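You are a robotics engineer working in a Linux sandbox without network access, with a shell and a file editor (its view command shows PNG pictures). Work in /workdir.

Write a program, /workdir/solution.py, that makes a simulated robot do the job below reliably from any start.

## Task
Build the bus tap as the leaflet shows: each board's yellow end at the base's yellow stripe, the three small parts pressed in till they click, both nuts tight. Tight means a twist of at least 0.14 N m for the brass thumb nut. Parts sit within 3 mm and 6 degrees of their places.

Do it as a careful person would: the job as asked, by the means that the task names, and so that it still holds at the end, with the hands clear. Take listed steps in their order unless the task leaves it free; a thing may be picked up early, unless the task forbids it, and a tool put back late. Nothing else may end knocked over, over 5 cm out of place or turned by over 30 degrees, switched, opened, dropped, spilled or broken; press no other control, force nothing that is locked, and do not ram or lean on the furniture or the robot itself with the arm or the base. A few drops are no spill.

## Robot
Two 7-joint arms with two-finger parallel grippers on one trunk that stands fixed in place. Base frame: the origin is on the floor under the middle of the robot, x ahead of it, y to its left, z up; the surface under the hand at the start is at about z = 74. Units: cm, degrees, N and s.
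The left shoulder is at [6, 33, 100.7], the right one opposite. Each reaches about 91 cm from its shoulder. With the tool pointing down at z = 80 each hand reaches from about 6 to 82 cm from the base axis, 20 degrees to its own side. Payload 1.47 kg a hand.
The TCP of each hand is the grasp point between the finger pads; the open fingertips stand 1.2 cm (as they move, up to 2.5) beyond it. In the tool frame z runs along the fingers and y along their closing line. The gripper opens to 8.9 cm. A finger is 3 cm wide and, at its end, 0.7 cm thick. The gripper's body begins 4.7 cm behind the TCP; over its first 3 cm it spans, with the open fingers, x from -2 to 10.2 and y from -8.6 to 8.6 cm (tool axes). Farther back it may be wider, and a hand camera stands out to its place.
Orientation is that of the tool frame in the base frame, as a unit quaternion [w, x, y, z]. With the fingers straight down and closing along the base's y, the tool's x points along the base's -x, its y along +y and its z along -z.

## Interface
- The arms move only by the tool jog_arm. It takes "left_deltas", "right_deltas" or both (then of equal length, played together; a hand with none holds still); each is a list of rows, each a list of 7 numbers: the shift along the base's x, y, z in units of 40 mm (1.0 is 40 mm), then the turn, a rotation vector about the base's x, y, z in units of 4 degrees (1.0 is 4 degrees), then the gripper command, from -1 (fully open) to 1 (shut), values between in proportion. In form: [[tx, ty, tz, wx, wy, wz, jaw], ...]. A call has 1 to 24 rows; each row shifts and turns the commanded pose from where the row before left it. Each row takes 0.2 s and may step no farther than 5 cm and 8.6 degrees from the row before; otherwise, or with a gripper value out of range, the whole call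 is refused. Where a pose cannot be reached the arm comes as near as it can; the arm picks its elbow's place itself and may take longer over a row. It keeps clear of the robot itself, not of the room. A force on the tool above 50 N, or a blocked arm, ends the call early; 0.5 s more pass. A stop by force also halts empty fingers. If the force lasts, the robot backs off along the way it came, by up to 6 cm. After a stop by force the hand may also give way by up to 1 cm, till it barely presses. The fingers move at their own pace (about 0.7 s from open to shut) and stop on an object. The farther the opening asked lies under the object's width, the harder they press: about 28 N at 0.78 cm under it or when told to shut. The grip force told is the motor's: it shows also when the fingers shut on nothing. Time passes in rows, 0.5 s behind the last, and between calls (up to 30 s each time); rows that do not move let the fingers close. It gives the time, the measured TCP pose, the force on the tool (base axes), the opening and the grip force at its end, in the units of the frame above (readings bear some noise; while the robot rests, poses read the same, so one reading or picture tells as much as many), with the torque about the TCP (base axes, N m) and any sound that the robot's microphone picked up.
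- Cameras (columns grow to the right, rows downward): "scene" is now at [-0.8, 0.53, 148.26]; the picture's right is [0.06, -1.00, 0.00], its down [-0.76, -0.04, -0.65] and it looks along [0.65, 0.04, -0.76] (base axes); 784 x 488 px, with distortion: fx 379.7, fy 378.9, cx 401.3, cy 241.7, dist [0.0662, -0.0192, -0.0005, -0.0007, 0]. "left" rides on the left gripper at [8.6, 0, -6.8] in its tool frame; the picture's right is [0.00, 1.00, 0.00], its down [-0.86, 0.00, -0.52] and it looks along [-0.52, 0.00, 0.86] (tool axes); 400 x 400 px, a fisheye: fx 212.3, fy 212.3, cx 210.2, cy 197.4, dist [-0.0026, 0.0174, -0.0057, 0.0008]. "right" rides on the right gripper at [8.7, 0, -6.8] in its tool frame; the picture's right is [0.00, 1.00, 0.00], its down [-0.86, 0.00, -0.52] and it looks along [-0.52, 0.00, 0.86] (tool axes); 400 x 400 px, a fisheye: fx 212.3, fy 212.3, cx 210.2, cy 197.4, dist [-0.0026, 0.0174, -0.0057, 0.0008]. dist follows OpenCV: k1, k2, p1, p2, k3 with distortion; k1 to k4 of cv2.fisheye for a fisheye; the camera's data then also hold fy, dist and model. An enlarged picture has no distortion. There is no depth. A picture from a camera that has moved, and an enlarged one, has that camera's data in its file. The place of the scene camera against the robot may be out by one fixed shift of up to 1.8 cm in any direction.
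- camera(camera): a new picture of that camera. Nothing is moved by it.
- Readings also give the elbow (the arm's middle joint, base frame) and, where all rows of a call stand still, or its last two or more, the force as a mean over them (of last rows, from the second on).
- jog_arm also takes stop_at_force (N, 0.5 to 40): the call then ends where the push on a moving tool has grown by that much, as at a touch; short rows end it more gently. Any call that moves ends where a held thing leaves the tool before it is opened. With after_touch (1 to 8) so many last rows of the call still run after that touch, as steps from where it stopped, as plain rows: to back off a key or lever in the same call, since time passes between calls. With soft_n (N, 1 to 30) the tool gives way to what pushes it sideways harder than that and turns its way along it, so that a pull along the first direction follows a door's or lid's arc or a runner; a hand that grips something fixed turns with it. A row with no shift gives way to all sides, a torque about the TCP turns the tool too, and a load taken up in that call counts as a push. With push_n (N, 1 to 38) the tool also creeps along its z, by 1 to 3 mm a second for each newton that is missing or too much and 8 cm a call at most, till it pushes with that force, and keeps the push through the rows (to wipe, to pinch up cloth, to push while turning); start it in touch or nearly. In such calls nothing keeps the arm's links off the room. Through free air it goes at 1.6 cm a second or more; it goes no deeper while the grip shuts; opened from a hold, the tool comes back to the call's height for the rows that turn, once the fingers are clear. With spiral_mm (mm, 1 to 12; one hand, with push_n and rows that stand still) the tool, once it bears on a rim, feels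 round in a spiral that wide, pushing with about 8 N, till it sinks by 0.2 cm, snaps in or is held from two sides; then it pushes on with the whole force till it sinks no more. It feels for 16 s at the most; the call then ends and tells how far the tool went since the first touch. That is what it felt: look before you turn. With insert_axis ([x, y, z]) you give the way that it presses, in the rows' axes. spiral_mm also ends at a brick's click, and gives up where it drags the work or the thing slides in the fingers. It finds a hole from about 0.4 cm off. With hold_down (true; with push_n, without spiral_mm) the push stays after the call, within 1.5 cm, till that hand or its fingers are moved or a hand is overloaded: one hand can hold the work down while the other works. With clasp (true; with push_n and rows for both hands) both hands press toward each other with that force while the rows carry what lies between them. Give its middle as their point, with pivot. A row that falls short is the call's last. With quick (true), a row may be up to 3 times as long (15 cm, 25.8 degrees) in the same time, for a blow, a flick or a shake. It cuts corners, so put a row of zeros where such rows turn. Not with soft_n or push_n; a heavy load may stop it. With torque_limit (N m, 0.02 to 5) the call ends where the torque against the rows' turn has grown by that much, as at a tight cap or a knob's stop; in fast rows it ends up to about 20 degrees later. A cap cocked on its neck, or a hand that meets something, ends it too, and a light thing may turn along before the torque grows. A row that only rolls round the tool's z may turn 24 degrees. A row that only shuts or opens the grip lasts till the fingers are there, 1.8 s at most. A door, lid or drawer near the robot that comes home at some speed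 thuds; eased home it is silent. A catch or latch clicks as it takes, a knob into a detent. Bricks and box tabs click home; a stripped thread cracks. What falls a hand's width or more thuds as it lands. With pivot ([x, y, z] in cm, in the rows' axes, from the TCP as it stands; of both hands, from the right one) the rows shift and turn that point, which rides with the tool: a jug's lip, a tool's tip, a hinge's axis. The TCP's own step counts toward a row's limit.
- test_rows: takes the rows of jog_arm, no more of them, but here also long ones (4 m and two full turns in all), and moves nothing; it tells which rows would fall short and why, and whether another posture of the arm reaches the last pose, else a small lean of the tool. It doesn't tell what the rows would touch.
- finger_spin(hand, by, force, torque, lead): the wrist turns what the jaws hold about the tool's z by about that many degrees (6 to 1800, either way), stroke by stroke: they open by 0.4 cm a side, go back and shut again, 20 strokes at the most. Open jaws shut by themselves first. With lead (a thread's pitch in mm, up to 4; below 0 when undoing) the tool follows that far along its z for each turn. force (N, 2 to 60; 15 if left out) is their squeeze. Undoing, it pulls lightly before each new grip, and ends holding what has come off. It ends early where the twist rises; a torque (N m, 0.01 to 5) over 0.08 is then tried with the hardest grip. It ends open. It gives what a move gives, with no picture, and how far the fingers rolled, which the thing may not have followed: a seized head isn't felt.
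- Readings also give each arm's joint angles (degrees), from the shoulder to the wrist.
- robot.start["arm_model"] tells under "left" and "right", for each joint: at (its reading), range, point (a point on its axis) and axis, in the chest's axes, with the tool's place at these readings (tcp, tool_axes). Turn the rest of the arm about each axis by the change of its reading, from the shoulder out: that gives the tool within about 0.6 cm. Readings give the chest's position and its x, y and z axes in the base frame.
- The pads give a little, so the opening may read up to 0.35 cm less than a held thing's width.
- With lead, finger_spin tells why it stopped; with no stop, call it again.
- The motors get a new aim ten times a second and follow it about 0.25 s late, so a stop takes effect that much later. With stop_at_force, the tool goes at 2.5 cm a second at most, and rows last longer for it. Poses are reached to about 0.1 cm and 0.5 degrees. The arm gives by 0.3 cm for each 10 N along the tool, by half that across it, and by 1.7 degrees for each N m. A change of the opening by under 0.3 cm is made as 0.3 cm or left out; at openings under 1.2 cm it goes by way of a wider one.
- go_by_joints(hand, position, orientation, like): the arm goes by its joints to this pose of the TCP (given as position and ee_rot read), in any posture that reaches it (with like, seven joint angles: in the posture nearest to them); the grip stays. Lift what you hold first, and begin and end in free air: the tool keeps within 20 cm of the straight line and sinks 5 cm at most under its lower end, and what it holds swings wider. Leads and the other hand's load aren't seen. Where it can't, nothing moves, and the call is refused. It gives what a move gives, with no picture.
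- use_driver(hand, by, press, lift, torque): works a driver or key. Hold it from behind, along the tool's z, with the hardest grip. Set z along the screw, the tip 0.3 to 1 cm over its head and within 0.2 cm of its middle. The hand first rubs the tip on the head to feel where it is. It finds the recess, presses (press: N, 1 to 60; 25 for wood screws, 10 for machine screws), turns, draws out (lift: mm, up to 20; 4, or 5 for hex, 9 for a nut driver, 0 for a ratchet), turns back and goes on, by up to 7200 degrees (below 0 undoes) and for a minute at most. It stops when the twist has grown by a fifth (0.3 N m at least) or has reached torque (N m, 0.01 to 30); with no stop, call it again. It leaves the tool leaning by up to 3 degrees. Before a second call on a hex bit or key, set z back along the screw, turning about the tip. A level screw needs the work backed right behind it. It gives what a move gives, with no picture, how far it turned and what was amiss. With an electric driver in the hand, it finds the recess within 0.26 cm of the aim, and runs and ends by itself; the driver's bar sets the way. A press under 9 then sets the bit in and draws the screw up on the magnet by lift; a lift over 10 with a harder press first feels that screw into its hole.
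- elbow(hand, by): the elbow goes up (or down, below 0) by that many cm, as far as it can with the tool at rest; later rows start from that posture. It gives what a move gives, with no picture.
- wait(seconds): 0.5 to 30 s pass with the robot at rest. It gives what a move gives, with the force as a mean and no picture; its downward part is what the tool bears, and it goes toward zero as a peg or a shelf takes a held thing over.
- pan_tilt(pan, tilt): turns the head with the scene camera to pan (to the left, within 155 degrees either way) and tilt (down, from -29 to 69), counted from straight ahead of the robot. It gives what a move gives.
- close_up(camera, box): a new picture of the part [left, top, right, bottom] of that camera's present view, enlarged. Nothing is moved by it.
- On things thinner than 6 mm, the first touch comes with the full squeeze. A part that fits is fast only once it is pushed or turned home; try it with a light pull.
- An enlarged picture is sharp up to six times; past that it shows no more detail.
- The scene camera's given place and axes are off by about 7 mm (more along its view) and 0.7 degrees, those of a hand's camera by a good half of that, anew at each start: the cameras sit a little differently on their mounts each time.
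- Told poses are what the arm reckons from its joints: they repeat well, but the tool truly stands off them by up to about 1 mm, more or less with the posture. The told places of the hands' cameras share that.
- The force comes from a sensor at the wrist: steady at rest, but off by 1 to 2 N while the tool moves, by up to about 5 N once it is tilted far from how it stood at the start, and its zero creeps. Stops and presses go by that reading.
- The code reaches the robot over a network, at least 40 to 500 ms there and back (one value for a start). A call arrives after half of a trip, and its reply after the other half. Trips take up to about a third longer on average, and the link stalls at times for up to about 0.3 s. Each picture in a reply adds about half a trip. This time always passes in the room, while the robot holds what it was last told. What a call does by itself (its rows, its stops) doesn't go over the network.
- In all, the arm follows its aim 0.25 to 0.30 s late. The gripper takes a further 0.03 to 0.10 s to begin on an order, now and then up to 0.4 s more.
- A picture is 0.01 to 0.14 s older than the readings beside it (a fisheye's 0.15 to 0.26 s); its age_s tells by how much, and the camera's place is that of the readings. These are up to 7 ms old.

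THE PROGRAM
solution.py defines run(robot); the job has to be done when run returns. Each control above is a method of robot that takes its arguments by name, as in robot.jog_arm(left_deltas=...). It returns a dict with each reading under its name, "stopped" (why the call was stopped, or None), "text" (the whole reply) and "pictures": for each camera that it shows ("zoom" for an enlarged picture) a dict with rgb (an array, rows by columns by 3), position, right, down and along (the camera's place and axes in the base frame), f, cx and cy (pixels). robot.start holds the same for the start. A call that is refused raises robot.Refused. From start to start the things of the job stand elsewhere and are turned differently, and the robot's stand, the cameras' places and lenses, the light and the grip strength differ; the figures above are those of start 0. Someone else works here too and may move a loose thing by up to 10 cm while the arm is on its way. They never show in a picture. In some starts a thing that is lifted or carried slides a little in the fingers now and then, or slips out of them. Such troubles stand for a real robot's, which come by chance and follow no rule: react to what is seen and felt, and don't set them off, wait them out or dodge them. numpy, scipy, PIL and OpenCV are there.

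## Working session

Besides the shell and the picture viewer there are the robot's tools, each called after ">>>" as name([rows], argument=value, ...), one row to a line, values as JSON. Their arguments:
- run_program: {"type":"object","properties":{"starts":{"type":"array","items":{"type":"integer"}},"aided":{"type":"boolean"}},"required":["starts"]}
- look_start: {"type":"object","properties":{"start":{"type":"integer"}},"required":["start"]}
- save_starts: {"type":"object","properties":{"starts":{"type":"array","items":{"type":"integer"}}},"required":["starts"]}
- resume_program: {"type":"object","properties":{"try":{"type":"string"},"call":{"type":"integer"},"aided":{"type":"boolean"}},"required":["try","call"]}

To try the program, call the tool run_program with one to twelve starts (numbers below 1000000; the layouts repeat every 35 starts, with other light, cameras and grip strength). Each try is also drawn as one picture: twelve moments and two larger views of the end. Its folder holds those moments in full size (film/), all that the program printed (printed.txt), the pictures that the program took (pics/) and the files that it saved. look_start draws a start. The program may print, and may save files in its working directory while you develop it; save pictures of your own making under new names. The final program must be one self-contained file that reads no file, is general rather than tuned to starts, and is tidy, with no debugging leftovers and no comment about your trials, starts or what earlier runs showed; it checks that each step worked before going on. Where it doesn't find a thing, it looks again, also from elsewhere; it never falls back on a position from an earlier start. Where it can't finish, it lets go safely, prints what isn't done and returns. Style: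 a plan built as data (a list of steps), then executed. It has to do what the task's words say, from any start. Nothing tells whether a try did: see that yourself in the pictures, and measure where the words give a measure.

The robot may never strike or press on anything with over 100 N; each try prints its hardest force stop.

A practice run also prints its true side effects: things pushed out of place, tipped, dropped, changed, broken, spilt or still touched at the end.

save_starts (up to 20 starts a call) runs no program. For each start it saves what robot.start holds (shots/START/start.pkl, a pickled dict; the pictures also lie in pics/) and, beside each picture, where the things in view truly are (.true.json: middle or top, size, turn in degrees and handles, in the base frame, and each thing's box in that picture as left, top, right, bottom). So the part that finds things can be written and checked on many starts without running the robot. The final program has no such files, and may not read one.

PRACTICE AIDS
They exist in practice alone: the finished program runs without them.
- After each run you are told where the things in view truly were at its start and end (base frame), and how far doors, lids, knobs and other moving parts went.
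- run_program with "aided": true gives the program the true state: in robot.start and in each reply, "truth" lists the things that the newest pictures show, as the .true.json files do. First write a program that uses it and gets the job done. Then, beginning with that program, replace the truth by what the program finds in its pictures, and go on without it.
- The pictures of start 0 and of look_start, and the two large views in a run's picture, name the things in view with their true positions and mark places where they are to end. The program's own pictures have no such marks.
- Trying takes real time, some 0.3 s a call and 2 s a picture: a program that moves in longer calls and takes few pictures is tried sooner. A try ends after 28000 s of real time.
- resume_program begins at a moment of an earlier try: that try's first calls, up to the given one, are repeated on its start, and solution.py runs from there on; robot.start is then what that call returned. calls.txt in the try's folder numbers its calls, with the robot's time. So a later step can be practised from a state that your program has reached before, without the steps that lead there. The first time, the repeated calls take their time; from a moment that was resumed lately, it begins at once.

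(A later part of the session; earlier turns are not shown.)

```bash
cd /workdir; cat src/f_table.py src/g_grips.py; cat dev/rec.py dev/make.sh dev/trace.py
```

```text
# ---------------------------------------------------------------- what stands on the table

CELL, CORNER, CELLS = 0.25, np.array([15.0, -70.0]), (380, 580)
GRID = CORNER + CELL * np.moveaxis(np.indices(CELLS), 0, -1)
WORK_AREA = oblong(30, 98, -48, 54)
LOW_CLUTTER, BATTERY_HEIGHT, LEAFLET_HEIGHT = 2.6, 8.0, 27.0


def disc(radius):
    return cv2.getStructuringElement(cv2.MORPH_ELLIPSE, (2 * int(radius) + 1,) * 2)


def under(heights, points):
    """A height map's values under the points."""
    cells = np.clip(np.rint((points[..., :2] - CORNER) / CELL).astype(int), 0, np.array(CELLS) - 1)
    return heights[cells[..., 0], cells[..., 1]]


def from_above(view, mask, z, outside=0):
    """A picture's mask as it falls on the grid at the height z."""
    plane = inverse(view.pose)[:3] @ [[0, CELL, CORNER[0]], [CELL, 0, CORNER[1]], [0, 0, z], [0, 0, 1]]
    lens = np.array([[view.focal, 0, view.centre[0]], [0, view.focal, view.centre[1]], [0, 0, 1]])
    flat = cv2.warpPerspective(mask.astype(np.uint8), lens @ plane, CELLS[::-1], borderValue=outside,
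                               flags=cv2.INTER_NEAREST | cv2.WARP_INVERSE_MAP)
    return flat > 0


def hull(view, mask, table):
    """For each cell, how high a thing could stand there that stays within the mask."""
    standing, heights = from_above(view, mask, table + 0.3), np.zeros(CELLS, np.float32)
    for level in np.arange(0.3, BATTERY_HEIGHT, 0.4):
        standing &= from_above(view, mask, table + level, outside=1)
        heights[standing] = level + 0.3
    return heights


class Head:
    """The head camera, whose errors are learnt from places that the hand cameras measured."""

    def __init__(self, robot):
        self.robot, self.correction, self.white, self.landmarks = robot, np.eye(4), None, []
        robot.pan_tilt(pan=0, tilt=52)
        self.picture = robot.camera(camera="scene")["pictures"]["scene"]
        self.told = told_pose(self.picture)

    def look(self, outline, z):
        """An enlarged picture of a stretch of the table."""
        local = apply(inverse(self.told @ self.correction), np.c_[outline, np.full(len(outline), z)])
        pixels = [self.picture["cx"], self.picture["cy"]] + self.picture["f"] * local[:, :2] / local[:, 2:]
        pixels = np.clip(pixels, 0, self.picture["rgb"].shape[1::-1])
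        box = [int(edge) for edge in (*pixels.min(0), *pixels.max(0))]
        picture = self.robot.close_up(camera="scene", box=box)["pictures"]["zoom"]
        lens = picture["f"], (picture["cx"], picture["cy"]), told_pose(picture), self.correction
        if self.white is None:
            sheets = leaflets(View(picture["rgb"], *lens), z)
            self.white = np.percentile(picture["rgb"][sheets], 75, axis=0) if sheets.any() else np.ones(3)
        return View(whitened(picture["rgb"], self.white), *lens)

    def learn(self, view, seemed, measured):
        """Take in that what seemed to lie at one place in the view lies at another."""
        if angle_between(seemed - view.eye, measured - view.eye) > 2.5:
            return
        self.landmarks.append((unit(apply(inverse(view.pose), seemed)), measured))
        rays, places = map(np.array, zip(*self.landmarks))

        def errors(step):
            misses = unit(apply(inverse(self.told @ nudge(step)), places)) - rays
            misses[-1] *= 2
            return np.r_[misses.ravel() / 0.003, step / np.repeat([0.012, 1.2], 3)]

        self.correction = nudge(optimize.least_squares(errors, np.zeros(6), loss="soft_l1", x_scale="jac").x)


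def leaflets(view, table):
    """Which pixels show the big white sheets that stand at the back; their lower ends may lie in shade."""
    saturation, value, scale = view.hsv[..., 1], view.hsv[..., 2], view.scale([65, 0, table])
    pale = saturation < 0.2

    def sheets(brightness):
        white = pale & (value > brightness * np.percentile(value[pale], 90))
        white = cv2.morphologyEx(white.astype(np.uint8), cv2.MORPH_CLOSE, disc(2))
        white = ndimage.binary_fill_holes(np.pad(white, ((1, 0), (1, 1)), constant_values=1))[1:, 1:-1]
        wide = np.ones((int(4 * scale), int(7 * scale)), np.uint8)
        return cv2.morphologyEx(white.astype(np.uint8), cv2.MORPH_OPEN, wide) > 0

    labels, _ = ndimage.label(sheets(0.78))
    downwards = [[0, 0, 0], [0, 1, 0], [0, 1, 0]]
    return ndimage.binary_dilation(np.isin(labels, labels[0][labels[0] > 0]), downwards, int(8 * scale), sheets(0.66))


def candidates(kind, view, table, barred):
    """Poses at which the kind may lie, outside the barred pixels; the likeliest come first."""
    tint, clutter = view.tint(kind.colour).copy(), view.clutter()
    scale = view.scale(view.on_level(view.size / 2, table))
    if kind.colour == "white":
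        tint -= cv2.morphologyEx(tint, cv2.MORPH_OPEN, disc(1.6 * scale))
    tint = cv2.GaussianBlur(tint * ~barred, (0, 0), 0.5 * scale)
    peaks = np.argwhere((tint == cv2.dilate(tint, disc(1.5 * scale))) & (tint > 0.08))
    places = view.on_level(peaks[np.argsort(-tint[tuple(peaks.T)]), ::-1], table + 1.2)
    places = places[((places[:, :2] > WORK_AREA[0] - 4) & (places[:, :2] < WORK_AREA[2] + 4)).all(1)]
    anchor = kind.shape.spots[kind.shape.colours == kind.colour, :3].mean(0)
    resting, found = kind.resting(table, 15 if kind.size > 4 else 30), []
    for place in places[:45]:
        poses = [shift(*(place - apply(pose, anchor))[:2]) @ pose for pose in resting]
        score, pose = search(kind.shape, poses, [view], 1.0 + 0.15 * kind.size)[0]
        own, near, far = (view.silhouette(kind.shape, pose, margin) for margin in (0, 0.5, 1.2))
        alone = (clutter & own).sum() / max(own.sum(), 1) - (clutter & far & ~near).sum() / max((far & ~near).sum(), 1)
        if (barred & own).sum() < 0.8 * own.sum():
            found.append((score + alone / max(kind.size, 3), pose))
    kept = []
    for _, pose in sorted(found, key=lambda result: -result[0]):
        if all(gap(pose, other)[0] > 0.4 * kind.size for other in kept):
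            kept.append(pose)
    return kept


class Space:
    """What is in the hands' way, as height maps made from a picture of the whole work area."""

    def __init__(self, view, table, shunned, work=None, wanted=None):
        """Shunned tool poses led to trouble; work is the assembly; wanted are the pixels of a part to be taken."""
        self.table, self.cruise, self.shunned = table, table + 10.5, shunned
        clutter, sheets, scale = view.clutter(), leaflets(view, table), view.scale([65, 0, table])
        behind = np.cumsum(np.cumsum(from_above(view, sheets, table), 0) > 0, 0) * CELL
        leaning = np.minimum(2.0 * behind + (behind > 0), LEAFLET_HEIGHT).astype(np.float32)
        leaning = np.maximum(leaning, cv2.dilate(leaning * (leaning > 6), np.ones((1, 9), np.uint8)))
        teal = cv2.morphologyEx((view.tint("teal") > 0.3).astype(np.uint8), cv2.MORPH_OPEN, disc(0.3 * scale))
        teal = cv2.morphologyEx(teal, cv2.MORPH_CLOSE, disc(0.5 * scale))
        batteries = np.mean([from_above(view, teal, table + level) for level in np.linspace(2.2, 5.8, 10)], 0) > 0.55
        self.fixed = table + np.maximum(leaning, np.float32(BATTERY_HEIGHT) * batteries)
        self.solid = self.fixed.copy()
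        if work is not None:
            clutter &= ~view.silhouette(work, np.eye(4), 0)
            near = np.linalg.norm(GRID - work.corners.mean(0)[:2], axis=2) < 10
            self.solid[near] = np.maximum(self.solid[near], work.tops(GRID[near]))
        self.loose = hull(view, clutter & ~sheets & (True if wanted is None else ~wanted), table)
        self.maps = {at_work: (cv2.dilate(heights, disc(1)), cv2.dilate(heights, disc(3)) + 0.5)
                     for at_work, heights in ((True, self.fixed), (False, self.solid))}
        taken = (self.loose > 0) | (self.solid > table)
        self.room = cv2.distanceTransform((~taken).astype(np.uint8), cv2.DIST_L2, 5) * CELL

    def blocks(self, pose, width, at_work=False):
        """Whether the gripper would hit the table, a leaflet, a battery or (unless at work) the assembly."""
        points, bulky = gripper_points(round(width, 1))
        points, (close, wide) = apply(pose, points), self.maps[at_work]
        return (points[:, 2] < np.where(bulky, under(wide, points), under(close, points) - 0.1)).any()

    def effort(self, hand, pose, width, at_work=False):
        """How awkward and how risky a pose is for a hand; infinite where it won't do."""
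        if self.blocks(pose, width, at_work):
            return np.inf
        angles = hand.posture_at(pose)
        if angles is None:
            return np.inf
        skin = hand.arm.skin(angles)
        lifted, miss = hand.arm.follow(angles, [shift(z=np.clip(self.cruise + 4 - pose[2, 3], 0, 9)) @ pose])
        if miss > 0.15 or (skin[:, 2] < under(self.maps[False][1], skin)).any():
            return np.inf
        points = apply(pose, gripper_points(round(width, 1))[0])
        height, loose = points[:, 2] - self.table, under(self.loose, points)
        risk = 0.06 * (height < np.minimum(loose, LOW_CLUTTER)).sum() + 0.01 * (height < loose).sum()
        risk += 2.5 * sum(np.hypot(*(inverse(pose) @ other)[:2, 3]) < 1.5 and gap(pose, other)[1] < 20
                          for other in self.shunned)
        return max(hand.arm.strain(angles), hand.arm.strain(lifted)) + risk

    def lifted(self, hand, pose):
        """The pose, raised till gripper and load pass over the assembly and the batteries."""
        points = gripper_points(hand.width)[0]
        if hand.load:
            points = np.vstack([points, apply(hand.load.pose, hand.load.kind.shape.corners)])
        return shift(z=max(0, self.cruise - apply(pose, points)[:, 2].min())) @ pose

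    def travel(self, hand, goal):
        """Rise, cross over, and come down to the goal, as far as the height of free air; False if it can't."""
        ends = [self.lifted(hand, pose) for pose in (hand.pose, goal)]
        tilt = max(angle_between(pose[:3, 2], -Z) for pose in ends)
        if tilt > 27 or any(self.blocks(pose, hand.width) for pose in hand.route(ends)[::2]):
            upright = [turned_in_place(swing(pose[:3, 2], -Z), pose) for pose in ends]
            ends[1:1] = [self.lifted(hand, shift(min(0, 58 - pose[0, 3])) @ pose) for pose in upright]
        route = next(filter(hand.reaches, (hand.route(ends, limit) for limit in (180, 140, 220))), None)
        if route:
            hand.follow(route, within=2.5)
        return bool(route)

    def viewpoint(self, hands, point, distance, slant, unlike=None):
        """The best hand and pose to look at a point from this distance, at about that slant."""
        options = []
        for hand, yaw, pitch in itertools.product(hands, range(0, 360, 30), (-30, -10, 12, 35)):
            pose = hand.facing(point, distance, turn(Z, yaw) @ DOWN @ turn(Y, pitch))
            sight = apply(pose, hand.lens[:3, 3]) - point
            cost = (abs(angle_between(sight, Z) - slant) / 15 + gap(hand.pose, pose)[1] / 400
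                    + abs(point[1] - 33 * hand.sign) / 40 + (0 if hand.away else 0.2))
            if unlike is not None:
                cost += 3 * ramp(angle_between(sight, unlike.eye - point), 40, 15)
            options.append((cost, hand, self.lifted(hand, pose)))
        return cheapest(options, lambda hand, pose: self.effort(hand, pose, hand.width))


def cheapest(options, more):
    """Of options (cost, ...), the best once more(...) is added to its cost; None if none will do."""
    best = None
    for cost, *option in sorted(options, key=lambda option: option[0]):
        if best and cost >= best[0]:
            break
        cost += more(*option)
        if cost < (best[0] if best else np.inf):
            best = (cost, *option)
    return best


# ---------------------------------------------------------------- grips

TIP_CLEARANCE = 0.15


@dataclass
class Grip:
    """The tool's pose in a part's frame, the part's width there, and how wide the fingers open for it."""
    pose: np.ndarray
    width: float
    opening: float
    cost: float


def grips(kind, holds, ups, tilts):
    """Grips, tilted about their closing axes, that keep the pads off the table with each of the axes up."""
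    found = []
    for (axis, low, high), tilt, side in itertools.product(holds, tilts, (1, -1)):
        along = apply(turn(axis, tilt), -ups[0])
        across = np.cross(side * axis, along)
        if any(abs(axis @ up) > 0.1 or along @ up > -0.4 for up in ups):
            continue
        centre, extent = (np.array(high) + low) / 2, np.array(high) - low
        tips = []
        for offset in np.linspace(-0.9, 0.9, 7):
            tip = centre + offset * across
            room = [0.4 + (tip @ up + kind.height(up) - kind.ledge - TIP_CLEARANCE - 0.4 - 1.1 * abs(across @ up))
                    / -(along @ up) for up in ups]
            depth = min(abs(along) @ extent / 2 - 0.2, *room)
            tips.append((min(depth, 0.5) - 0.25 * abs(offset), depth, tip))
        quality, depth, tip = max(tips, key=lambda option: option[0])
        width = extent @ abs(axis)
        cost = 0.5 - quality + 15 * (1 - abs(axis).max()) + (abs(tilt) / 40 if len(ups) == 1 else 0)
        backs = [back for back in (0, 0.3, 0.6) if depth - back > -0.15]
        if not backs and len(ups) > 1 and depth + abs(along) @ extent / 2 > 0.6:
            backs, cost = [0], cost + 1
        for back, play in itertools.product(backs, (1.2, 0.7)):
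            place = tip + (depth - back - fingertip(width)) * along
            found.append(Grip(frame(np.column_stack([across, side * axis, along]), place), width, width + play,
                              cost + 2 * back + (1.2 - play)))
    return found


def ways_round(kind, pose, up):
    """The poses that are the same as this one and keep that axis up."""
    return [pose @ twin for twin in kind.twins if np.allclose(apply(twin, up), up)]


@dataclass
class Transfer:
    """A hand takes a part, lying at start, with a grip and brings it to the end."""
    cost: float
    hand: Hand
    grip: Grip
    start: np.ndarray
    end: np.ndarray
    final: bool = False


class Planner:
    """Chooses how a part gets to its place: at once, or by way of a free spot, where it may be turned over."""

    def __init__(self, space, hands, kind):
        self.space, self.hands, self.kind = space, hands, kind
        self.fitting = grips(kind, kind.holds[:1], [Z], [0])

    def effort(self, hand, grip, pose, at_work=False):
        tool = pose @ grip.pose
        if self.space.blocks(tool @ shift(z=-5), grip.opening, at_work):
            return np.inf
        return self.space.effort(hand, tool, grip.opening, at_work) + abs(tool[1, 3] - 33 * hand.sign) / 60

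    def transfer(self, choices, starts, ends, final=False):
        """The best transfer with one of these grips from one of the starts to one of the ends (cost, pose)."""
        best_ends = {}

        def rest(hand, grip, start):
            cost = self.effort(hand, grip, start)
            key = hand.side, id(grip)
            if cost < np.inf and key not in best_ends:
                best_ends[key] = cheapest(ends, lambda end: self.effort(hand, grip, end, final))
            return cost + best_ends[key][0] if best_ends.get(key) else np.inf

        options = [(grip.cost, hand, grip, start) for grip in choices for hand in self.hands for start in starts]
        best = cheapest(options, rest)
        return best and Transfer(*best, best_ends[best[1].side, id(best[2])][1], final)

    def spots(self, count):
        """The roomiest places on the near side of the table, and how much their room falls short."""
        places = np.array(list(itertools.product(range(36, 54, 3), range(-39, 40, 3))), float)
        costs = (2 * ramp(under(self.space.room, places), 13, 3) + abs(abs(places[:, 1]) - 20) / 60
                 + 0.5 * ramp(places[:, 0], 46, 36))
        chosen = []
        for index in np.argsort(costs):
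            if len(chosen) < count and all(np.linalg.norm(places[index] - other) > 10 for _, other in chosen):
                chosen.append((costs[index], places[index]))
        return chosen

    def lying(self, up, place, yaw):
        return shift(*place, self.space.table + self.kind.height(up)) @ turn(Z, yaw) @ swing(up, Z)

    def staged(self, up, spots, next_grips):
        """The poses, with that axis up at the spots, from which one of the next grips can take the part."""
        ends = []
        for cost, place in spots:
            for yaw in range(0, 360, 45):
                pose = self.lying(up, place, yaw)
                best = cheapest([(grip.cost, hand, grip) for grip in next_grips[::6] for hand in self.hands],
                                lambda hand, grip: self.effort(hand, grip, pose))
                if best:
                    ends.append((cost + best[0], pose))
        return ends

    def turning(self, up):
        """For a part with that axis up: the next axis to have up, and the grips that bring it there."""
        if up[2] > 0.5:
            return Z, self.fitting
        next_up = Z if up[2] > -0.5 else X
        return next_up, grips(self.kind, self.kind.holds, [up, next_up], (-60, -55, -35, -30, 30, 35, 55, 60))

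    def plan(self, pose, goals, moved):
        """The next transfer of a part that has to get from the pose to one of the goals; None if there is none."""
        pose, up = self.kind.tidied(pose)
        starts, (next_up, choices) = ways_round(self.kind, pose, up), self.turning(up)
        if up[2] > 0.5:
            onward = self.transfer(choices, starts, [(0, goal) for goal in goals], final=True)
        elif moved or (under(self.space.room, pose[:3, 3]) > 5 and pose[0, 3] < 56):
            spots = [(0, pose[:2, 3]), *self.spots(2)]
            onward = self.transfer(choices, starts, self.staged(next_up, spots, self.turning(next_up)[1]))
        else:
            onward = None
        if onward and (moved or onward.cost < 5):
            return onward
        carrying = grips(self.kind, self.kind.holds, [up], (0, -15, 15, -30, 30, -45, 45))
        aside = self.transfer(carrying, starts, self.staged(up, self.spots(3), choices))
        return onward if not aside or (onward and onward.cost < aside.cost + 1) else aside

    def in_place(self, pose):
        """The best hand, grip and tool pose for working on a part of the assembly."""
        grip = self.fitting[0]
        best = cheapest([(0, hand, way_round) for hand in self.hands for way_round in ways_round(self.kind, pose, Z)],
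                        lambda hand, way_round: self.effort(hand, grip, way_round, at_work=True))
        if not best:
            raise Trouble(f"no hand can reach the {self.kind.name}")
        return best[1], grip, best[2] @ grip.pose

    def refuge(self, hand):
        """A pose at a free spot in which the hand can leave the part that it holds."""
        grip, pose = Grip(inverse(hand.load.pose), hand.width, hand.width + 0.8, 0), hand.pose @ hand.load.pose
        up = max(self.kind.rests, key=lambda axis: pose[2, :3] @ axis)
        ends = [(cost, self.lying(up, place, yaw)) for cost, place in self.spots(5) for yaw in range(0, 360, 45)]
        best = cheapest(ends, lambda end: self.effort(hand, grip, end))
        return best[1] if best else frame(pose[:3, :3], self.lying(up, self.spots(1)[0][1], 0)[:3, 3])


exec(open('/workdir/dev/off.py').read())
from PIL import Image
KINDS={k.name:k for k in (BASE,BLACK,GREEN,BROWN,BLUE,RED,PURPLE,BAR,NUT)}
KEY={'base':'tap base','black board':'black int','green board':'green dri','brown board':'brown','blue module':'blue trans','red module':'red iso','purple plug':'purple','spacer':'spacer bar','nut':'thumb nut'}
def recs(run): return pickle.load(open(f'/workdir/runs/{run}/rec.pkl','rb'))
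def zoom(run,call):
    calls=[int(l.split()[0]) for l in open(f'/workdir/runs/{run}/calls.txt') if 'close_up' in l]
    files=sorted(glob.glob(f'/workdir/runs/{run}/pics/*zoom.png'),key=lambda f:int(f.split('/')[-1].split('_')[0]))
    return files[calls.index(call)]
def rview(run,d):
    rgb=np.array(Image.open(zoom(run,d['id'])).convert('RGB'))
    if d['white'] is not None: rgb=whitened(rgb,d['white'])
    sc=None
    if d['planes'] is not None: sc=Shape(); sc.planes=d['planes']
    v=View(rgb,d['focal'],d['centre'],d['told'],d['correction'],sc); v.id=d['id']; return v
def truth(r):
    kind=KINDS[r['kind']]; c=apply(r['pose'],(kind.shape.corners.min(0)+kind.shape.corners.max(0))/2)
    ts=sorted((t for t in r['truth'] if KEY[kind.name] in t['name']),key=lambda t:np.linalg.norm(c-t['centre']))
    return (ts[0],np.array(ts[0]['centre'])-c) if ts else (None,None)
def save(ims,cols,path='/tmp/g.png'):
    h=max(i.shape[0] for i in ims); w=max(i.shape[1] for i in ims)
    out=np.zeros((h*-(-len(ims)//cols),w*cols,3),np.uint8)
    for n,i in enumerate(ims): out[n//cols*h:n//cols*h+i.shape[0],n%cols*w:n%cols*w+i.shape[1]]=i
    Image.fromarray(out).save(path)
import json
class Fake:
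    def __init__(s,n): s.start=pickle.load(open(f'/workdir/shots/{n}/start.pkl','rb'))
def hands_of(n): r=Fake(n); return [Hand(r,s) for s in('left','right')]
def scene(run,call,like):
    f=zoom(run,call); j=json.load(open(f[:-3]+'json'))
    return View(whitened(np.array(Image.open(f).convert('RGB')),like['white']),j['f'],(j['cx'],j['cy']),told_pose(j),like['correction'])
#!/bin/bash
# usage: make.sh [limit]   (dev build with trace) ; make.sh final
cd /workdir
if [ "$1" = final ]; then cat src/[a-z]_*.py > solution.py; else (cat src/[a-z]_*.py dev/trace.py; echo "LIMIT = ${1:-0}"; echo "ATTEMPTS = ${2:-6}") > solution.py; fi
python3 -c "import ast;ast.parse(open('solution.py').read())" && wc -l solution.py


# ======== dev trace (not part of the final program)
import pickle, time, traceback, sys
from PIL import Image
np.set_printoptions(precision=2, suppress=True, linewidth=200)
_L = open('log.txt', 'w'); _T0 = time.time(); _S = dict(n=0, calls=0, clock=0, truth=[], rec=[], builder=None)
def _say(*a): print(f"[{_S['calls']} t{_S['clock']:.0f} r{time.time()-_T0:.0f}]", *a, file=_L, flush=True)
def _p(p): return f"{p[:3,3]}/{Rotation.from_matrix(p[:3,:3]).as_euler('ZYX',degrees=True).round(1)}" if p is not None else 'None'
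def _tp(p):
    s=swing(p[:3,2],-Z); q=s@p
    return f"{p[:3,3]} yaw{np.degrees(np.arctan2(-q[1,0],-q[0,0])):.0f} tilt{angle_between(p[:3,2],-Z):.0f}"
def _true(kind, pose):
    key = {'base':'tap base','black board':'black int','green board':'green dri','brown board':'brown','blue module':'blue trans','red module':'red iso','purple plug':'purple','spacer':'spacer bar','nut':'thumb nut'}[kind.name]
    c = apply(pose, (kind.shape.corners.min(0)+kind.shape.corners.max(0))/2)
    ts = sorted((t for t in _S['truth'] if key in t['name']), key=lambda t: np.linalg.norm(c-t['centre']))
    return f"  TRUE d{np.array(ts[0]['centre'])-c} yaw{ts[0]['yaw']} tilt{ts[0]['tilt']}" if ts else ''
class _Robot:
    def __init__(s, r): s._r = r; s.start = r.start; s.Refused = r.Refused
    def __getattr__(s, name):
        def call(**k):
            _S['calls'] += 1; r = getattr(s._r, name)(**k); _S['clock'] = r.get('clock', _S['clock'])
            if 'truth' in r and r.get('pictures'): _S['truth'] = r['truth']
            h = 'left' if 'left_deltas' in k or k.get('hand') == 'left' else 'right'
            if name == 'test_rows' and 'short' in r['text']: _say('    TEST', r['text'][:200])
            _S['last'] = r.get('text', '')
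            if name in ('jog_arm', 'finger_spin', 'go_by_joints') and (r['stopped'] or r.get('heard') or 'push_n' in k or name == 'finger_spin' or 0):
                _say('    ', name, h, {a: b for a, b in k.items() if 'deltas' not in a and a not in ('insert_axis','soft_n','hand','position','orientation','like','lead')}, r[h+'_position'], 'F', r[h+'_contact_force'], 'T', r[h+'_wrist_torque'], 'w', r[h+'_width'], (r['stopped'] or '')[:90], r.get('heard') or '', [l for l in r['text'].splitlines() if 'roll' in l] if name == 'finger_spin' else '')
            return r
        return call
def _wrap(owner, name, after=None, before=None):
    f = owner[name] if isinstance(owner, dict) else getattr(owner, name)
    def g(*a, **k):
        m = before(*a, **k) if before else None
        try: r = f(*a, **k)
        except Trouble as t:
            _say('!!', name, t, *((_S['last'][:700].replace(chr(10), '; '),) if name == 'follow' else ())); raise
        except Exception:
            _say('!!!', name, traceback.format_exc()[-600:]); raise
        if after: after(r, m, *a, **k)
        return r
    if isinstance(owner, dict): owner[name] = g
    else: setattr(owner, name, g)
    return g
def _tag(view, m, *a, **k):
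    _S['n'] += 1; view.id = _S['calls']
def _keep(what, kind, pose, views, **more):
    _S['rec'].append(dict(what=what, kind=kind.name, pose=pose, call=_S['calls'], truth=_S['truth'], views=[dict(id=v.id, focal=v.focal, centre=v.centre, told=v.told, correction=v.correction, planes=None if v.screen is None else v.screen.planes, white=_S['builder'].head.white if v.size[0] > 400 else None) for v in views], **more))
    pickle.dump(_S['rec'], open('rec.pkl', 'wb'))
_wrap(Hand, 'look', _tag); _wrap(Head, 'look', _tag)
def _rec(r, m, kind, views, *a):
    _say('  recognise', kind.name, [v.id for v in views], 'scene' if views[0].size[0] > 400 else '', f'{r[0]:.2f}', np.array(support(kind.shape, r[1], views)), f'{lettering(kind, r[1], views):.2f}' if kind.colour in LETTERING else '', _p(r[1]), _true(kind, r[1])); _keep('recognise', kind, r[1], views, place=a[0], table=a[1], spread=a[2])
_wrap(globals(), 'recognise', _rec)
def _cc(r, m, sightings, height=None):
    s = as_step(r[0]); _say('  calibration', np.degrees(s[:3]), s[3:], _p(r[1]), _true(BASE, r[1]))
    for v, p in sightings if height else []:
        e = as_step(inverse(r[1]) @ v.told @ r[0] @ inverse(v.pose) @ p); _say('     ', v.id, np.degrees(e[:3]), e[3:], np.array(support(BASE.shape, p, [v]))); _keep('calibrate', BASE, p, [v])
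_wrap(globals(), 'camera_correction', _cc)
_wrap(Planner, 'plan', lambda t, m, *a: _say('  plan', *((t.hand.side, 'FINAL' if t.final else 'stage', f'cost {t.cost:.2f} w{t.grip.width:.1f} o{t.grip.opening:.1f} gc{t.grip.cost:.2f}', _tp(t.start @ t.grip.pose), '->', _tp(t.end @ t.grip.pose)) if t else ('NONE',)), f'{time.time()-m:.1f}s'), lambda *a: time.time())
_wrap(Builder, 'carry_out', None, lambda b, step: (_S.update(builder=b), _S.pop('seated', 0), _say('=====', step.action.__name__, step.kind.name, np.array(step.place), step.begun)))
_wrap(Bench, 'find_base', lambda r, m, b: _say('table', round(b.table, 2)), lambda b: _S.update(builder=b))
_wrap(Bench, 'check_base', lambda r, m, b: gap(m, b.base)[0] > 0 and _say('  BASE ANEW', _p(m), _p(b.base), _true(BASE, b.base)), lambda b: b.base.copy())
_wrap(Bench, 'seen_from_hand', lambda r, m, b, kind, point, *a: _say('  from hand', np.array(point), [_p(p) for p in r]))
_wrap(Builder, 'pick', lambda r, m, b, t, kind, *a: _say('  picked', t.hand.read('width'), 'offset', as_step(t.hand.load.pose @ t.grip.pose)[3:], t.hand.read('joint angles').round()))
def _ml(r, old, hand, view, *a):
    e = as_step(inverse(old) @ hand.load.pose); k = hand.load.kind; p = hand.pose @ hand.load.pose
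    _say('  load', view.id, 'moved', hand.load.pose[:3, 3] - old[:3, 3], np.degrees(old[:3,:3] @ e[:3]).round(1), np.array(support(k.shape, p, [view])), _true(k, p)); _keep('load', k, p, [view], tool=hand.pose, old=old, width=hand.load.width)
_wrap(Hand, 'measure_load', _ml, lambda hand, view, *a: hand.load.pose.copy())
def _tr(r, old, b, view, board=None, far=False):
    e = as_step(inverse(old) @ b.base); f = as_step(inverse(b.base) @ r)
    v = view.past(b.assembly(without=BASE).moved(b.base))
    _say('  track', view.id, 'far' if far else '', e[3:5], np.degrees(e[2]).round(2), np.array(support(BASE.shape, b.base, [v])), *(('board', f[3:5], np.degrees(f[2]).round(2)) if board else ()), _true(BASE, b.base)); _keep('track', BASE, b.base, [v])
_wrap(Bench, 'track', _tr, lambda b, *a, **k: b.base.copy())
def _lu(r, m, b, hand, step, slot, lift):
    e = inverse(b.base) @ hand.pose @ inverse(r) @ b.base; _S['seated'] = r
    _say('  lined up: off', apply(inverse(frame(b.base[:3,:3])), hand.pose[:3,3] - r[:3,3]) - [0,0,lift], np.degrees(as_step(e)[:3]).round(1), hand.read('joint angles').round())
_wrap(Builder, 'line_up', _lu)
for _n in ('press', 'seek'): _wrap(Hand, _n, lambda r, m, hand, *a, _n=_n: 'seated' in _S and _say('      off', _n, apply(inverse(frame(_S['builder'].base[:3,:3])), hand.pose[:3,3] - _S['seated'][:3,3]), np.degrees(as_step(_S['seated'] @ inverse(hand.pose))[:3]).round(1)))
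_wrap(Builder, 'seating', lambda r, m, *a: _say('  seating', round(r, 2)))
_wrap(Hand, 'follow')
_wrap(Hand, 'open', lambda r, m, hand, w: np.linalg.norm(m[1]) > 4 and _say('      opened', hand.pose[:3, 3] - m[0][:3, 3], m[1], hand.read('contact_force')), lambda hand, w: (hand.pose, hand.read('contact_force')))
_merit = merit
def merit(kind, pose, views):
    r = _merit(kind, pose, views); who = sys._getframe(1).f_code.co_name
    if who in ('pick', 'is_seated', 'sight_base', 'seating'):
        b = _S['builder']; _say('   merit', who, views[0].id, f'{r:.2f}', np.array(support(kind.shape, pose, views)), _p(inverse(b.base) @ pose if 'seat' in who else pose), _true(kind, pose)); _keep(who, kind, pose, views)
    return r
_run = run
def run(robot):
    global plan
    full = plan()
    plan = lambda: full[:LIMIT or None]
    try: _run(_Robot(robot))
    except Exception: _say(traceback.format_exc()); print('CRASH', traceback.format_exc()[-400:])
    _say('end'); print('calls', _S['calls'], 'clock', _S['clock'], 'real', round(time.time()-_T0))
```

```bash
cd /workdir; ls runs | tail -30 | tr '\n' ' '; echo; for r in runs/033_start*; do echo "== $r"; grep -n "calibration\|^.*table" $r/log.txt | head -5 | cut -c1-200; done
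```

```text
028_start9 029_start8 030_start0 030_start17 030_start2 030_start4 031_start53 031_start56 031_start57 031_start60 032_start49 032_start51 032_start65 032_start69 032_start73 032_start77 032_start78 032_start91 033_start110 033_start111 033_start115 033_start116 033_start117 033_start118 033_start120 033_start124 033_start125 033_start128 033_start129 033_start131 
== runs/033_start110
9:[35 t56 r97]   calibration [-0.23 -0.04  0.3 ] [-0.04 -0.4   0.72] [58.78 15.   75.32]/[-88.5   0.1  -0. ]   TRUE d[ 0.02  0.1  -0.07] yaw-88.0 tilt0
10:[35 t56 r97]   calibration [-0.2   0.08 -0.6 ] [-0.16  0.28 -0.59] [58.89 15.04 75.13]/[-87.5  -0.4   0.3]   TRUE d[-0.07  0.04  0.12] yaw-88.0 tilt0
11:[35 t56 r97]   calibration [-0.21  0.07 -0.58] [-0.17  0.33 -0.67] [58.86 15.02 75.22]/[-87.5  -0.4   0.3]   TRUE d[-0.05  0.06  0.03] yaw-88.0 tilt0
16:[35 t56 r97]   calibration [-0.24 -0.04  0.3 ] [-0.05 -0.45  0.8 ] [58.79 15.01 75.23]/[-88.5   0.1  -0. ]   TRUE d[0.   0.1  0.02] yaw-88.0 tilt0
21:[35 t56 r97] table 74.13
== runs/033_start111
9:[34 t64 r114]   calibration [ 0.89 -0.09 -0.32] [ 0.01 -0.08 -0.38] [50.65  8.32 74.9 ]/[171.6   1.6  -0.6]   TRUE d[-0.16  0.2   0.25] yaw172.0 tilt1
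10:[34 t64 r114]   calibration [-0.   -0.32 -0.37] [-0.04  0.08 -0.56] [50.56  8.53 75.1 ]/[171.9   1.    0.1]   TRUE d[-0.11 -0.04  0.05] yaw172.0 tilt1
11:[34 t64 r114]   calibration [-0.01 -0.29 -0.4 ] [-0.03  0.02 -0.48] [50.59  8.55 75.  ]/[171.9   1.    0.1]   TRUE d[-0.14 -0.06  0.15] yaw172.0 tilt1
16:[34 t64 r114]   calibration [ 0.88 -0.08 -0.33] [ 0.   -0.04 -0.46] [50.63  8.33 75.  ]/[171.6   1.5  -0.5]   TRUE d[-0.15  0.19  0.15] yaw172.0 tilt1
21:[34 t64 r114] table 73.9
== runs/033_start115
9:[35 t61 r99]   calibration [ 0.54 -0.17  0.23] [ 0.18  0.13 -0.8 ] [54.76  9.94 75.16]/[-90.2   0.2  -0. ]   TRUE d[ 0.04 -0.03  0.09] yaw-90.0 tilt0
10:[35 t61 r99]   calibration [-0.25  0.19 -0.64] [-0.21 -0.2   0.25] [54.72  9.93 75.36]/[-89.6  -0.4   0.2]   TRUE d[ 0.09 -0.05 -0.11] yaw-90.0 tilt0
11:[35 t61 r99]   calibration [-0.25  0.18 -0.63] [-0.19 -0.26  0.33] [54.74  9.95 75.26]/[-89.6  -0.4   0.2]   TRUE d[ 0.07 -0.07 -0.01] yaw-90.0 tilt0
16:[35 t61 r99]   calibration [ 0.53 -0.16  0.23] [ 0.18  0.17 -0.88] [54.74  9.93 75.26]/[-90.2   0.2  -0. ]   TRUE d[ 0.06 -0.02 -0.01] yaw-90.0 tilt0
21:[35 t61 r99] table 74.16
== runs/033_start116
9:[35 t58 r109]   calibration [-0.02  0.02  0.56] [0.22 0.15 0.21] [59.81 14.84 75.16]/[-90.3   0.1   0.1]   TRUE d[-0.    0.07  0.09] yaw-90.0 tilt0
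10:[35 t58 r109]   calibration [-0.17  0.3  -0.36] [-0.1  -0.01  0.03] [59.82 14.93 75.23]/[-89.3  -0.4   0.2]   TRUE d[-0.01 -0.05  0.02] yaw-90.0 tilt0
11:[35 t58 r109]   calibration [-0.17  0.3  -0.37] [-0.09 -0.03  0.06] [59.83 14.94 75.19]/[-89.3  -0.4   0.2]   TRUE d[-0.01 -0.06  0.06] yaw-90.0 tilt0
16:[35 t58 r109]   calibration [-0.03  0.02  0.56] [0.23 0.16 0.19] [59.8  14.84 75.19]/[-90.3   0.1   0.1]   TRUE d[0.   0.07 0.06] yaw-90.0 tilt0
21:[35 t58 r109] table 74.09
== runs/033_start117
9:[35 t59 r95]   calibration [-0.04  0.15 -0.23] [-0.05  0.09 -0.27] [54.6  -0.1  75.18]/[-89.1  -0.3   0.2]   TRUE d[ 0.21 -0.02  0.07] yaw-90.0 tilt0
10:[35 t59 r95]   calibration [-0.06 -0.29  0.15] [-0.   -0.26  0.99] [54.85 -0.01 75.26]/[-90.2  -0.   -0.2]   TRUE d[-0.06 -0.09 -0.01] yaw-90.0 tilt0
11:[35 t59 r95]   calibration [-0.06 -0.28  0.15] [-0.01 -0.28  1.03] [54.86 -0.01 75.22]/[-90.2  -0.   -0.2]   TRUE d[-0.07 -0.09  0.03] yaw-90.0 tilt0
16:[35 t59 r95]   calibration [-0.04  0.16 -0.24] [-0.05  0.11 -0.3 ] [54.59 -0.1  75.22]/[-89.   -0.3   0.2]   TRUE d[ 0.22 -0.02  0.03] yaw-90.0 tilt0
21:[35 t59 r95] table 74.12
== runs/033_start118
9:[35 t62 r98]   calibration [-0.17  0.29 -0.51] [-0.11  0.1   0.07] [59.52 -5.99 75.29]/[-91.4  -0.2   0.2]   TRUE d[-0.11  0.08 -0.04] yaw-91.0 tilt0
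10:[35 t62 r98]   calibration [0.01 0.23 0.32] [ 0.21  0.43 -0.39] [59.46 -5.91 75.1 ]/[-91.8   0.3   0.1]   TRUE d[-0.05  0.02  0.15] yaw-91.0 tilt0
11:[35 t62 r98]   calibration [0.   0.23 0.31] [ 0.23  0.48 -0.47] [59.43 -5.9  75.19]/[-91.8   0.3   0.1]   TRUE d[-0.02  0.02  0.06] yaw-91.0 tilt0
16:[35 t62 r99]   calibration [-0.16  0.29 -0.52] [-0.09  0.05  0.15] [59.54 -5.97 75.2 ]/[-91.4  -0.2   0.2]   TRUE d[-0.13  0.06  0.05] yaw-91.0 tilt0
21:[35 t62 r99] table 74.1
== runs/033_start120
9:[34 t56 r103]   calibration [-0.26  0.02 -0.46] [-0.5  -0.15  0.02] [64.3   0.21 75.15]/[-86.   -0.3   0.3]   TRUE d[-0.09  0.07  0.1 ] yaw-86.0 tilt0
10:[34 t56 r103]   calibration [0.03 0.23 0.47] [-0.01  0.3   0.23] [64.17  0.22 75.3 ]/[-87.1   0.3   0.3]   TRUE d[ 0.04  0.1  -0.05] yaw-86.0 tilt0
11:[34 t56 r103]   calibration [0.03 0.22 0.48] [-0.02  0.26  0.3 ] [64.19  0.21 75.23]/[-87.1   0.3   0.3]   TRUE d[0.02 0.11 0.02] yaw-86.0 tilt0
16:[34 t56 r103]   calibration [-0.27 -0.06 -0.35] [-0.48 -0.11 -0.04] [64.28  0.2  75.23]/[-86.2  -0.3   0.3]   TRUE d[-0.07  0.09  0.02] yaw-86.0 tilt0
21:[34 t56 r103] table 74.13
== runs/033_start124
9:[35 t57 r98]   calibration [ 0.13 -0.16 -0.16] [-0.18 -0.04  1.5 ] [ 56.79 -14.44  75.2 ]/[178.1  -0.2  -0. ]   TRUE d[0.1  0.14 0.05] yaw178.0 tilt0
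10:[35 t57 r98]   calibration [-0.01  0.07 -0.18] [ 0.28 -0.38  0.48] [ 56.81 -14.68  74.25]/[178.6  -0.3  -0.2]   TRUE d[0.07 0.4  1.  ] yaw178.0 tilt0
11:[35 t57 r98]   calibration [-0.01  0.06 -0.16] [ 0.28 -0.15  0.03] [ 56.76 -14.5   74.72]/[178.6  -0.3  -0.2]   TRUE d[0.13 0.22 0.53] yaw178.0 tilt0
16:[35 t57 r98]   calibration [ 0.17 -0.23 -0.06] [-0.08 -0.32  1.89] [ 56.92 -14.36  74.73]/[178.   -0.2  -0.1]   TRUE d[-0.03  0.06  0.52] yaw178.0 tilt0
21:[35 t57 r98] table 73.62
== runs/033_start125
9:[34 t64 r101]   calibration [-0.   -0.12 -0.  ] [0.37 0.4  0.08] [46.96  8.91 75.07]/[-2.8 -1.   0.1]   TRUE d[ 0.09 -0.01  0.08] yaw-3.0 tilt1
10:[34 t64 r101]   calibration [-0.74 -0.16  0.43] [-0.37 -0.46 -0.71] [46.99  8.9  75.07]/[-2.7 -0.8 -0.1]   TRUE d[ 0.05 -0.    0.08] yaw-3.0 tilt1
11:[34 t64 r101]   calibration [-0.74 -0.16  0.43] [-0.37 -0.46 -0.71] [46.99  8.89 75.07]/[-2.7 -0.8 -0.1]   TRUE d[ 0.05 -0.    0.08] yaw-3.0 tilt1
16:[34 t64 r101]   calibration [-0.   -0.12 -0.  ] [0.37 0.4  0.08] [46.96  8.91 75.07]/[-2.8 -1.   0.1]   TRUE d[ 0.09 -0.01  0.08] yaw-3.0 tilt1
21:[34 t64 r101] table 73.97
== runs/033_start128
9:[35 t62 r109]   calibration [-0.1  -0.07  0.35] [0.39 0.27 0.45] [59.8   9.91 75.27]/[-90.2   0.2  -0. ]   TRUE d[ 0.    0.   -0.02] yaw-90.0 tilt0
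10:[35 t62 r109]   calibration [-0.17  0.3  -0.33] [-0.23 -0.2   0.04] [59.76  9.85 75.36]/[-89.6  -0.3  -0. ]   TRUE d[ 0.04  0.03 -0.11] yaw-90.0 tilt0
11:[35 t62 r109]   calibration [-0.17  0.3  -0.33] [-0.22 -0.22  0.08] [59.77  9.86 75.32]/[-89.6  -0.3  -0. ]   TRUE d[ 0.03  0.03 -0.07] yaw-90.0 tilt0
16:[35 t62 r109]   calibration [-0.1  -0.08  0.36] [0.4  0.29 0.41] [59.79  9.91 75.32]/[-90.2   0.2  -0. ]   TRUE d[ 0.01  0.   -0.07] yaw-90.0 tilt0
21:[35 t62 r109] table 74.22
== runs/033_start129
9:[35 t58 r99]   calibration [ 0.25 -0.01 -0.04] [-0.1   0.23  0.19] [50.46 -7.21 75.08]/[-88.9   0.    0.2]   TRUE d[ 0.04 -0.09  0.17] yaw-89.0 tilt0
10:[35 t58 r99]   calibration [ 0.17 -0.03  0.31] [ 0.01 -0.07 -0.28] [50.48 -7.28 75.17]/[-89.4   0.1   0. ]   TRUE d[ 0.02 -0.02  0.08] yaw-89.0 tilt0
11:[35 t58 r100]   calibration [ 0.18 -0.04  0.31] [ 0.01 -0.09 -0.24] [50.49 -7.28 75.13]/[-89.5   0.1   0. ]   TRUE d[ 0.01 -0.02  0.12] yaw-89.0 tilt0
16:[35 t58 r100]   calibration [ 0.25 -0.   -0.05] [-0.11  0.25  0.15] [50.47 -7.22 75.13]/[-88.9   0.    0.2]   TRUE d[ 0.04 -0.08  0.12] yaw-89.0 tilt0
21:[35 t58 r100] table 74.03
== runs/033_start131
9:[35 t61 r108]   calibration [-0.54  0.62  0.26] [ 0.17  0.18 -0.22] [57.41  5.83 75.17]/[127.7  -0.    0.1]   TRUE d[-0.11 -0.13  0.08] yaw128.0 tilt0
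10:[35 t61 r108]   calibration [ 0.39  0.27 -0.72] [-0.2  -0.15 -0.56] [57.23  5.86 75.16]/[128.6   0.2  -0. ]   TRUE d[ 0.08 -0.17  0.09] yaw128.0 tilt0
11:[35 t61 r109]   calibration [ 0.39  0.27 -0.72] [-0.2  -0.14 -0.57] [57.23  5.86 75.17]/[128.6   0.2  -0. ]   TRUE d[ 0.08 -0.17  0.08] yaw128.0 tilt0
16:[35 t61 r109]   calibration [-0.54  0.62  0.26] [ 0.17  0.18 -0.22] [57.41  5.83 75.17]/[127.7  -0.    0.1]   TRUE d[-0.11 -0.13  0.08] yaw128.0 tilt0
21:[35 t61 r109] table 74.07
```

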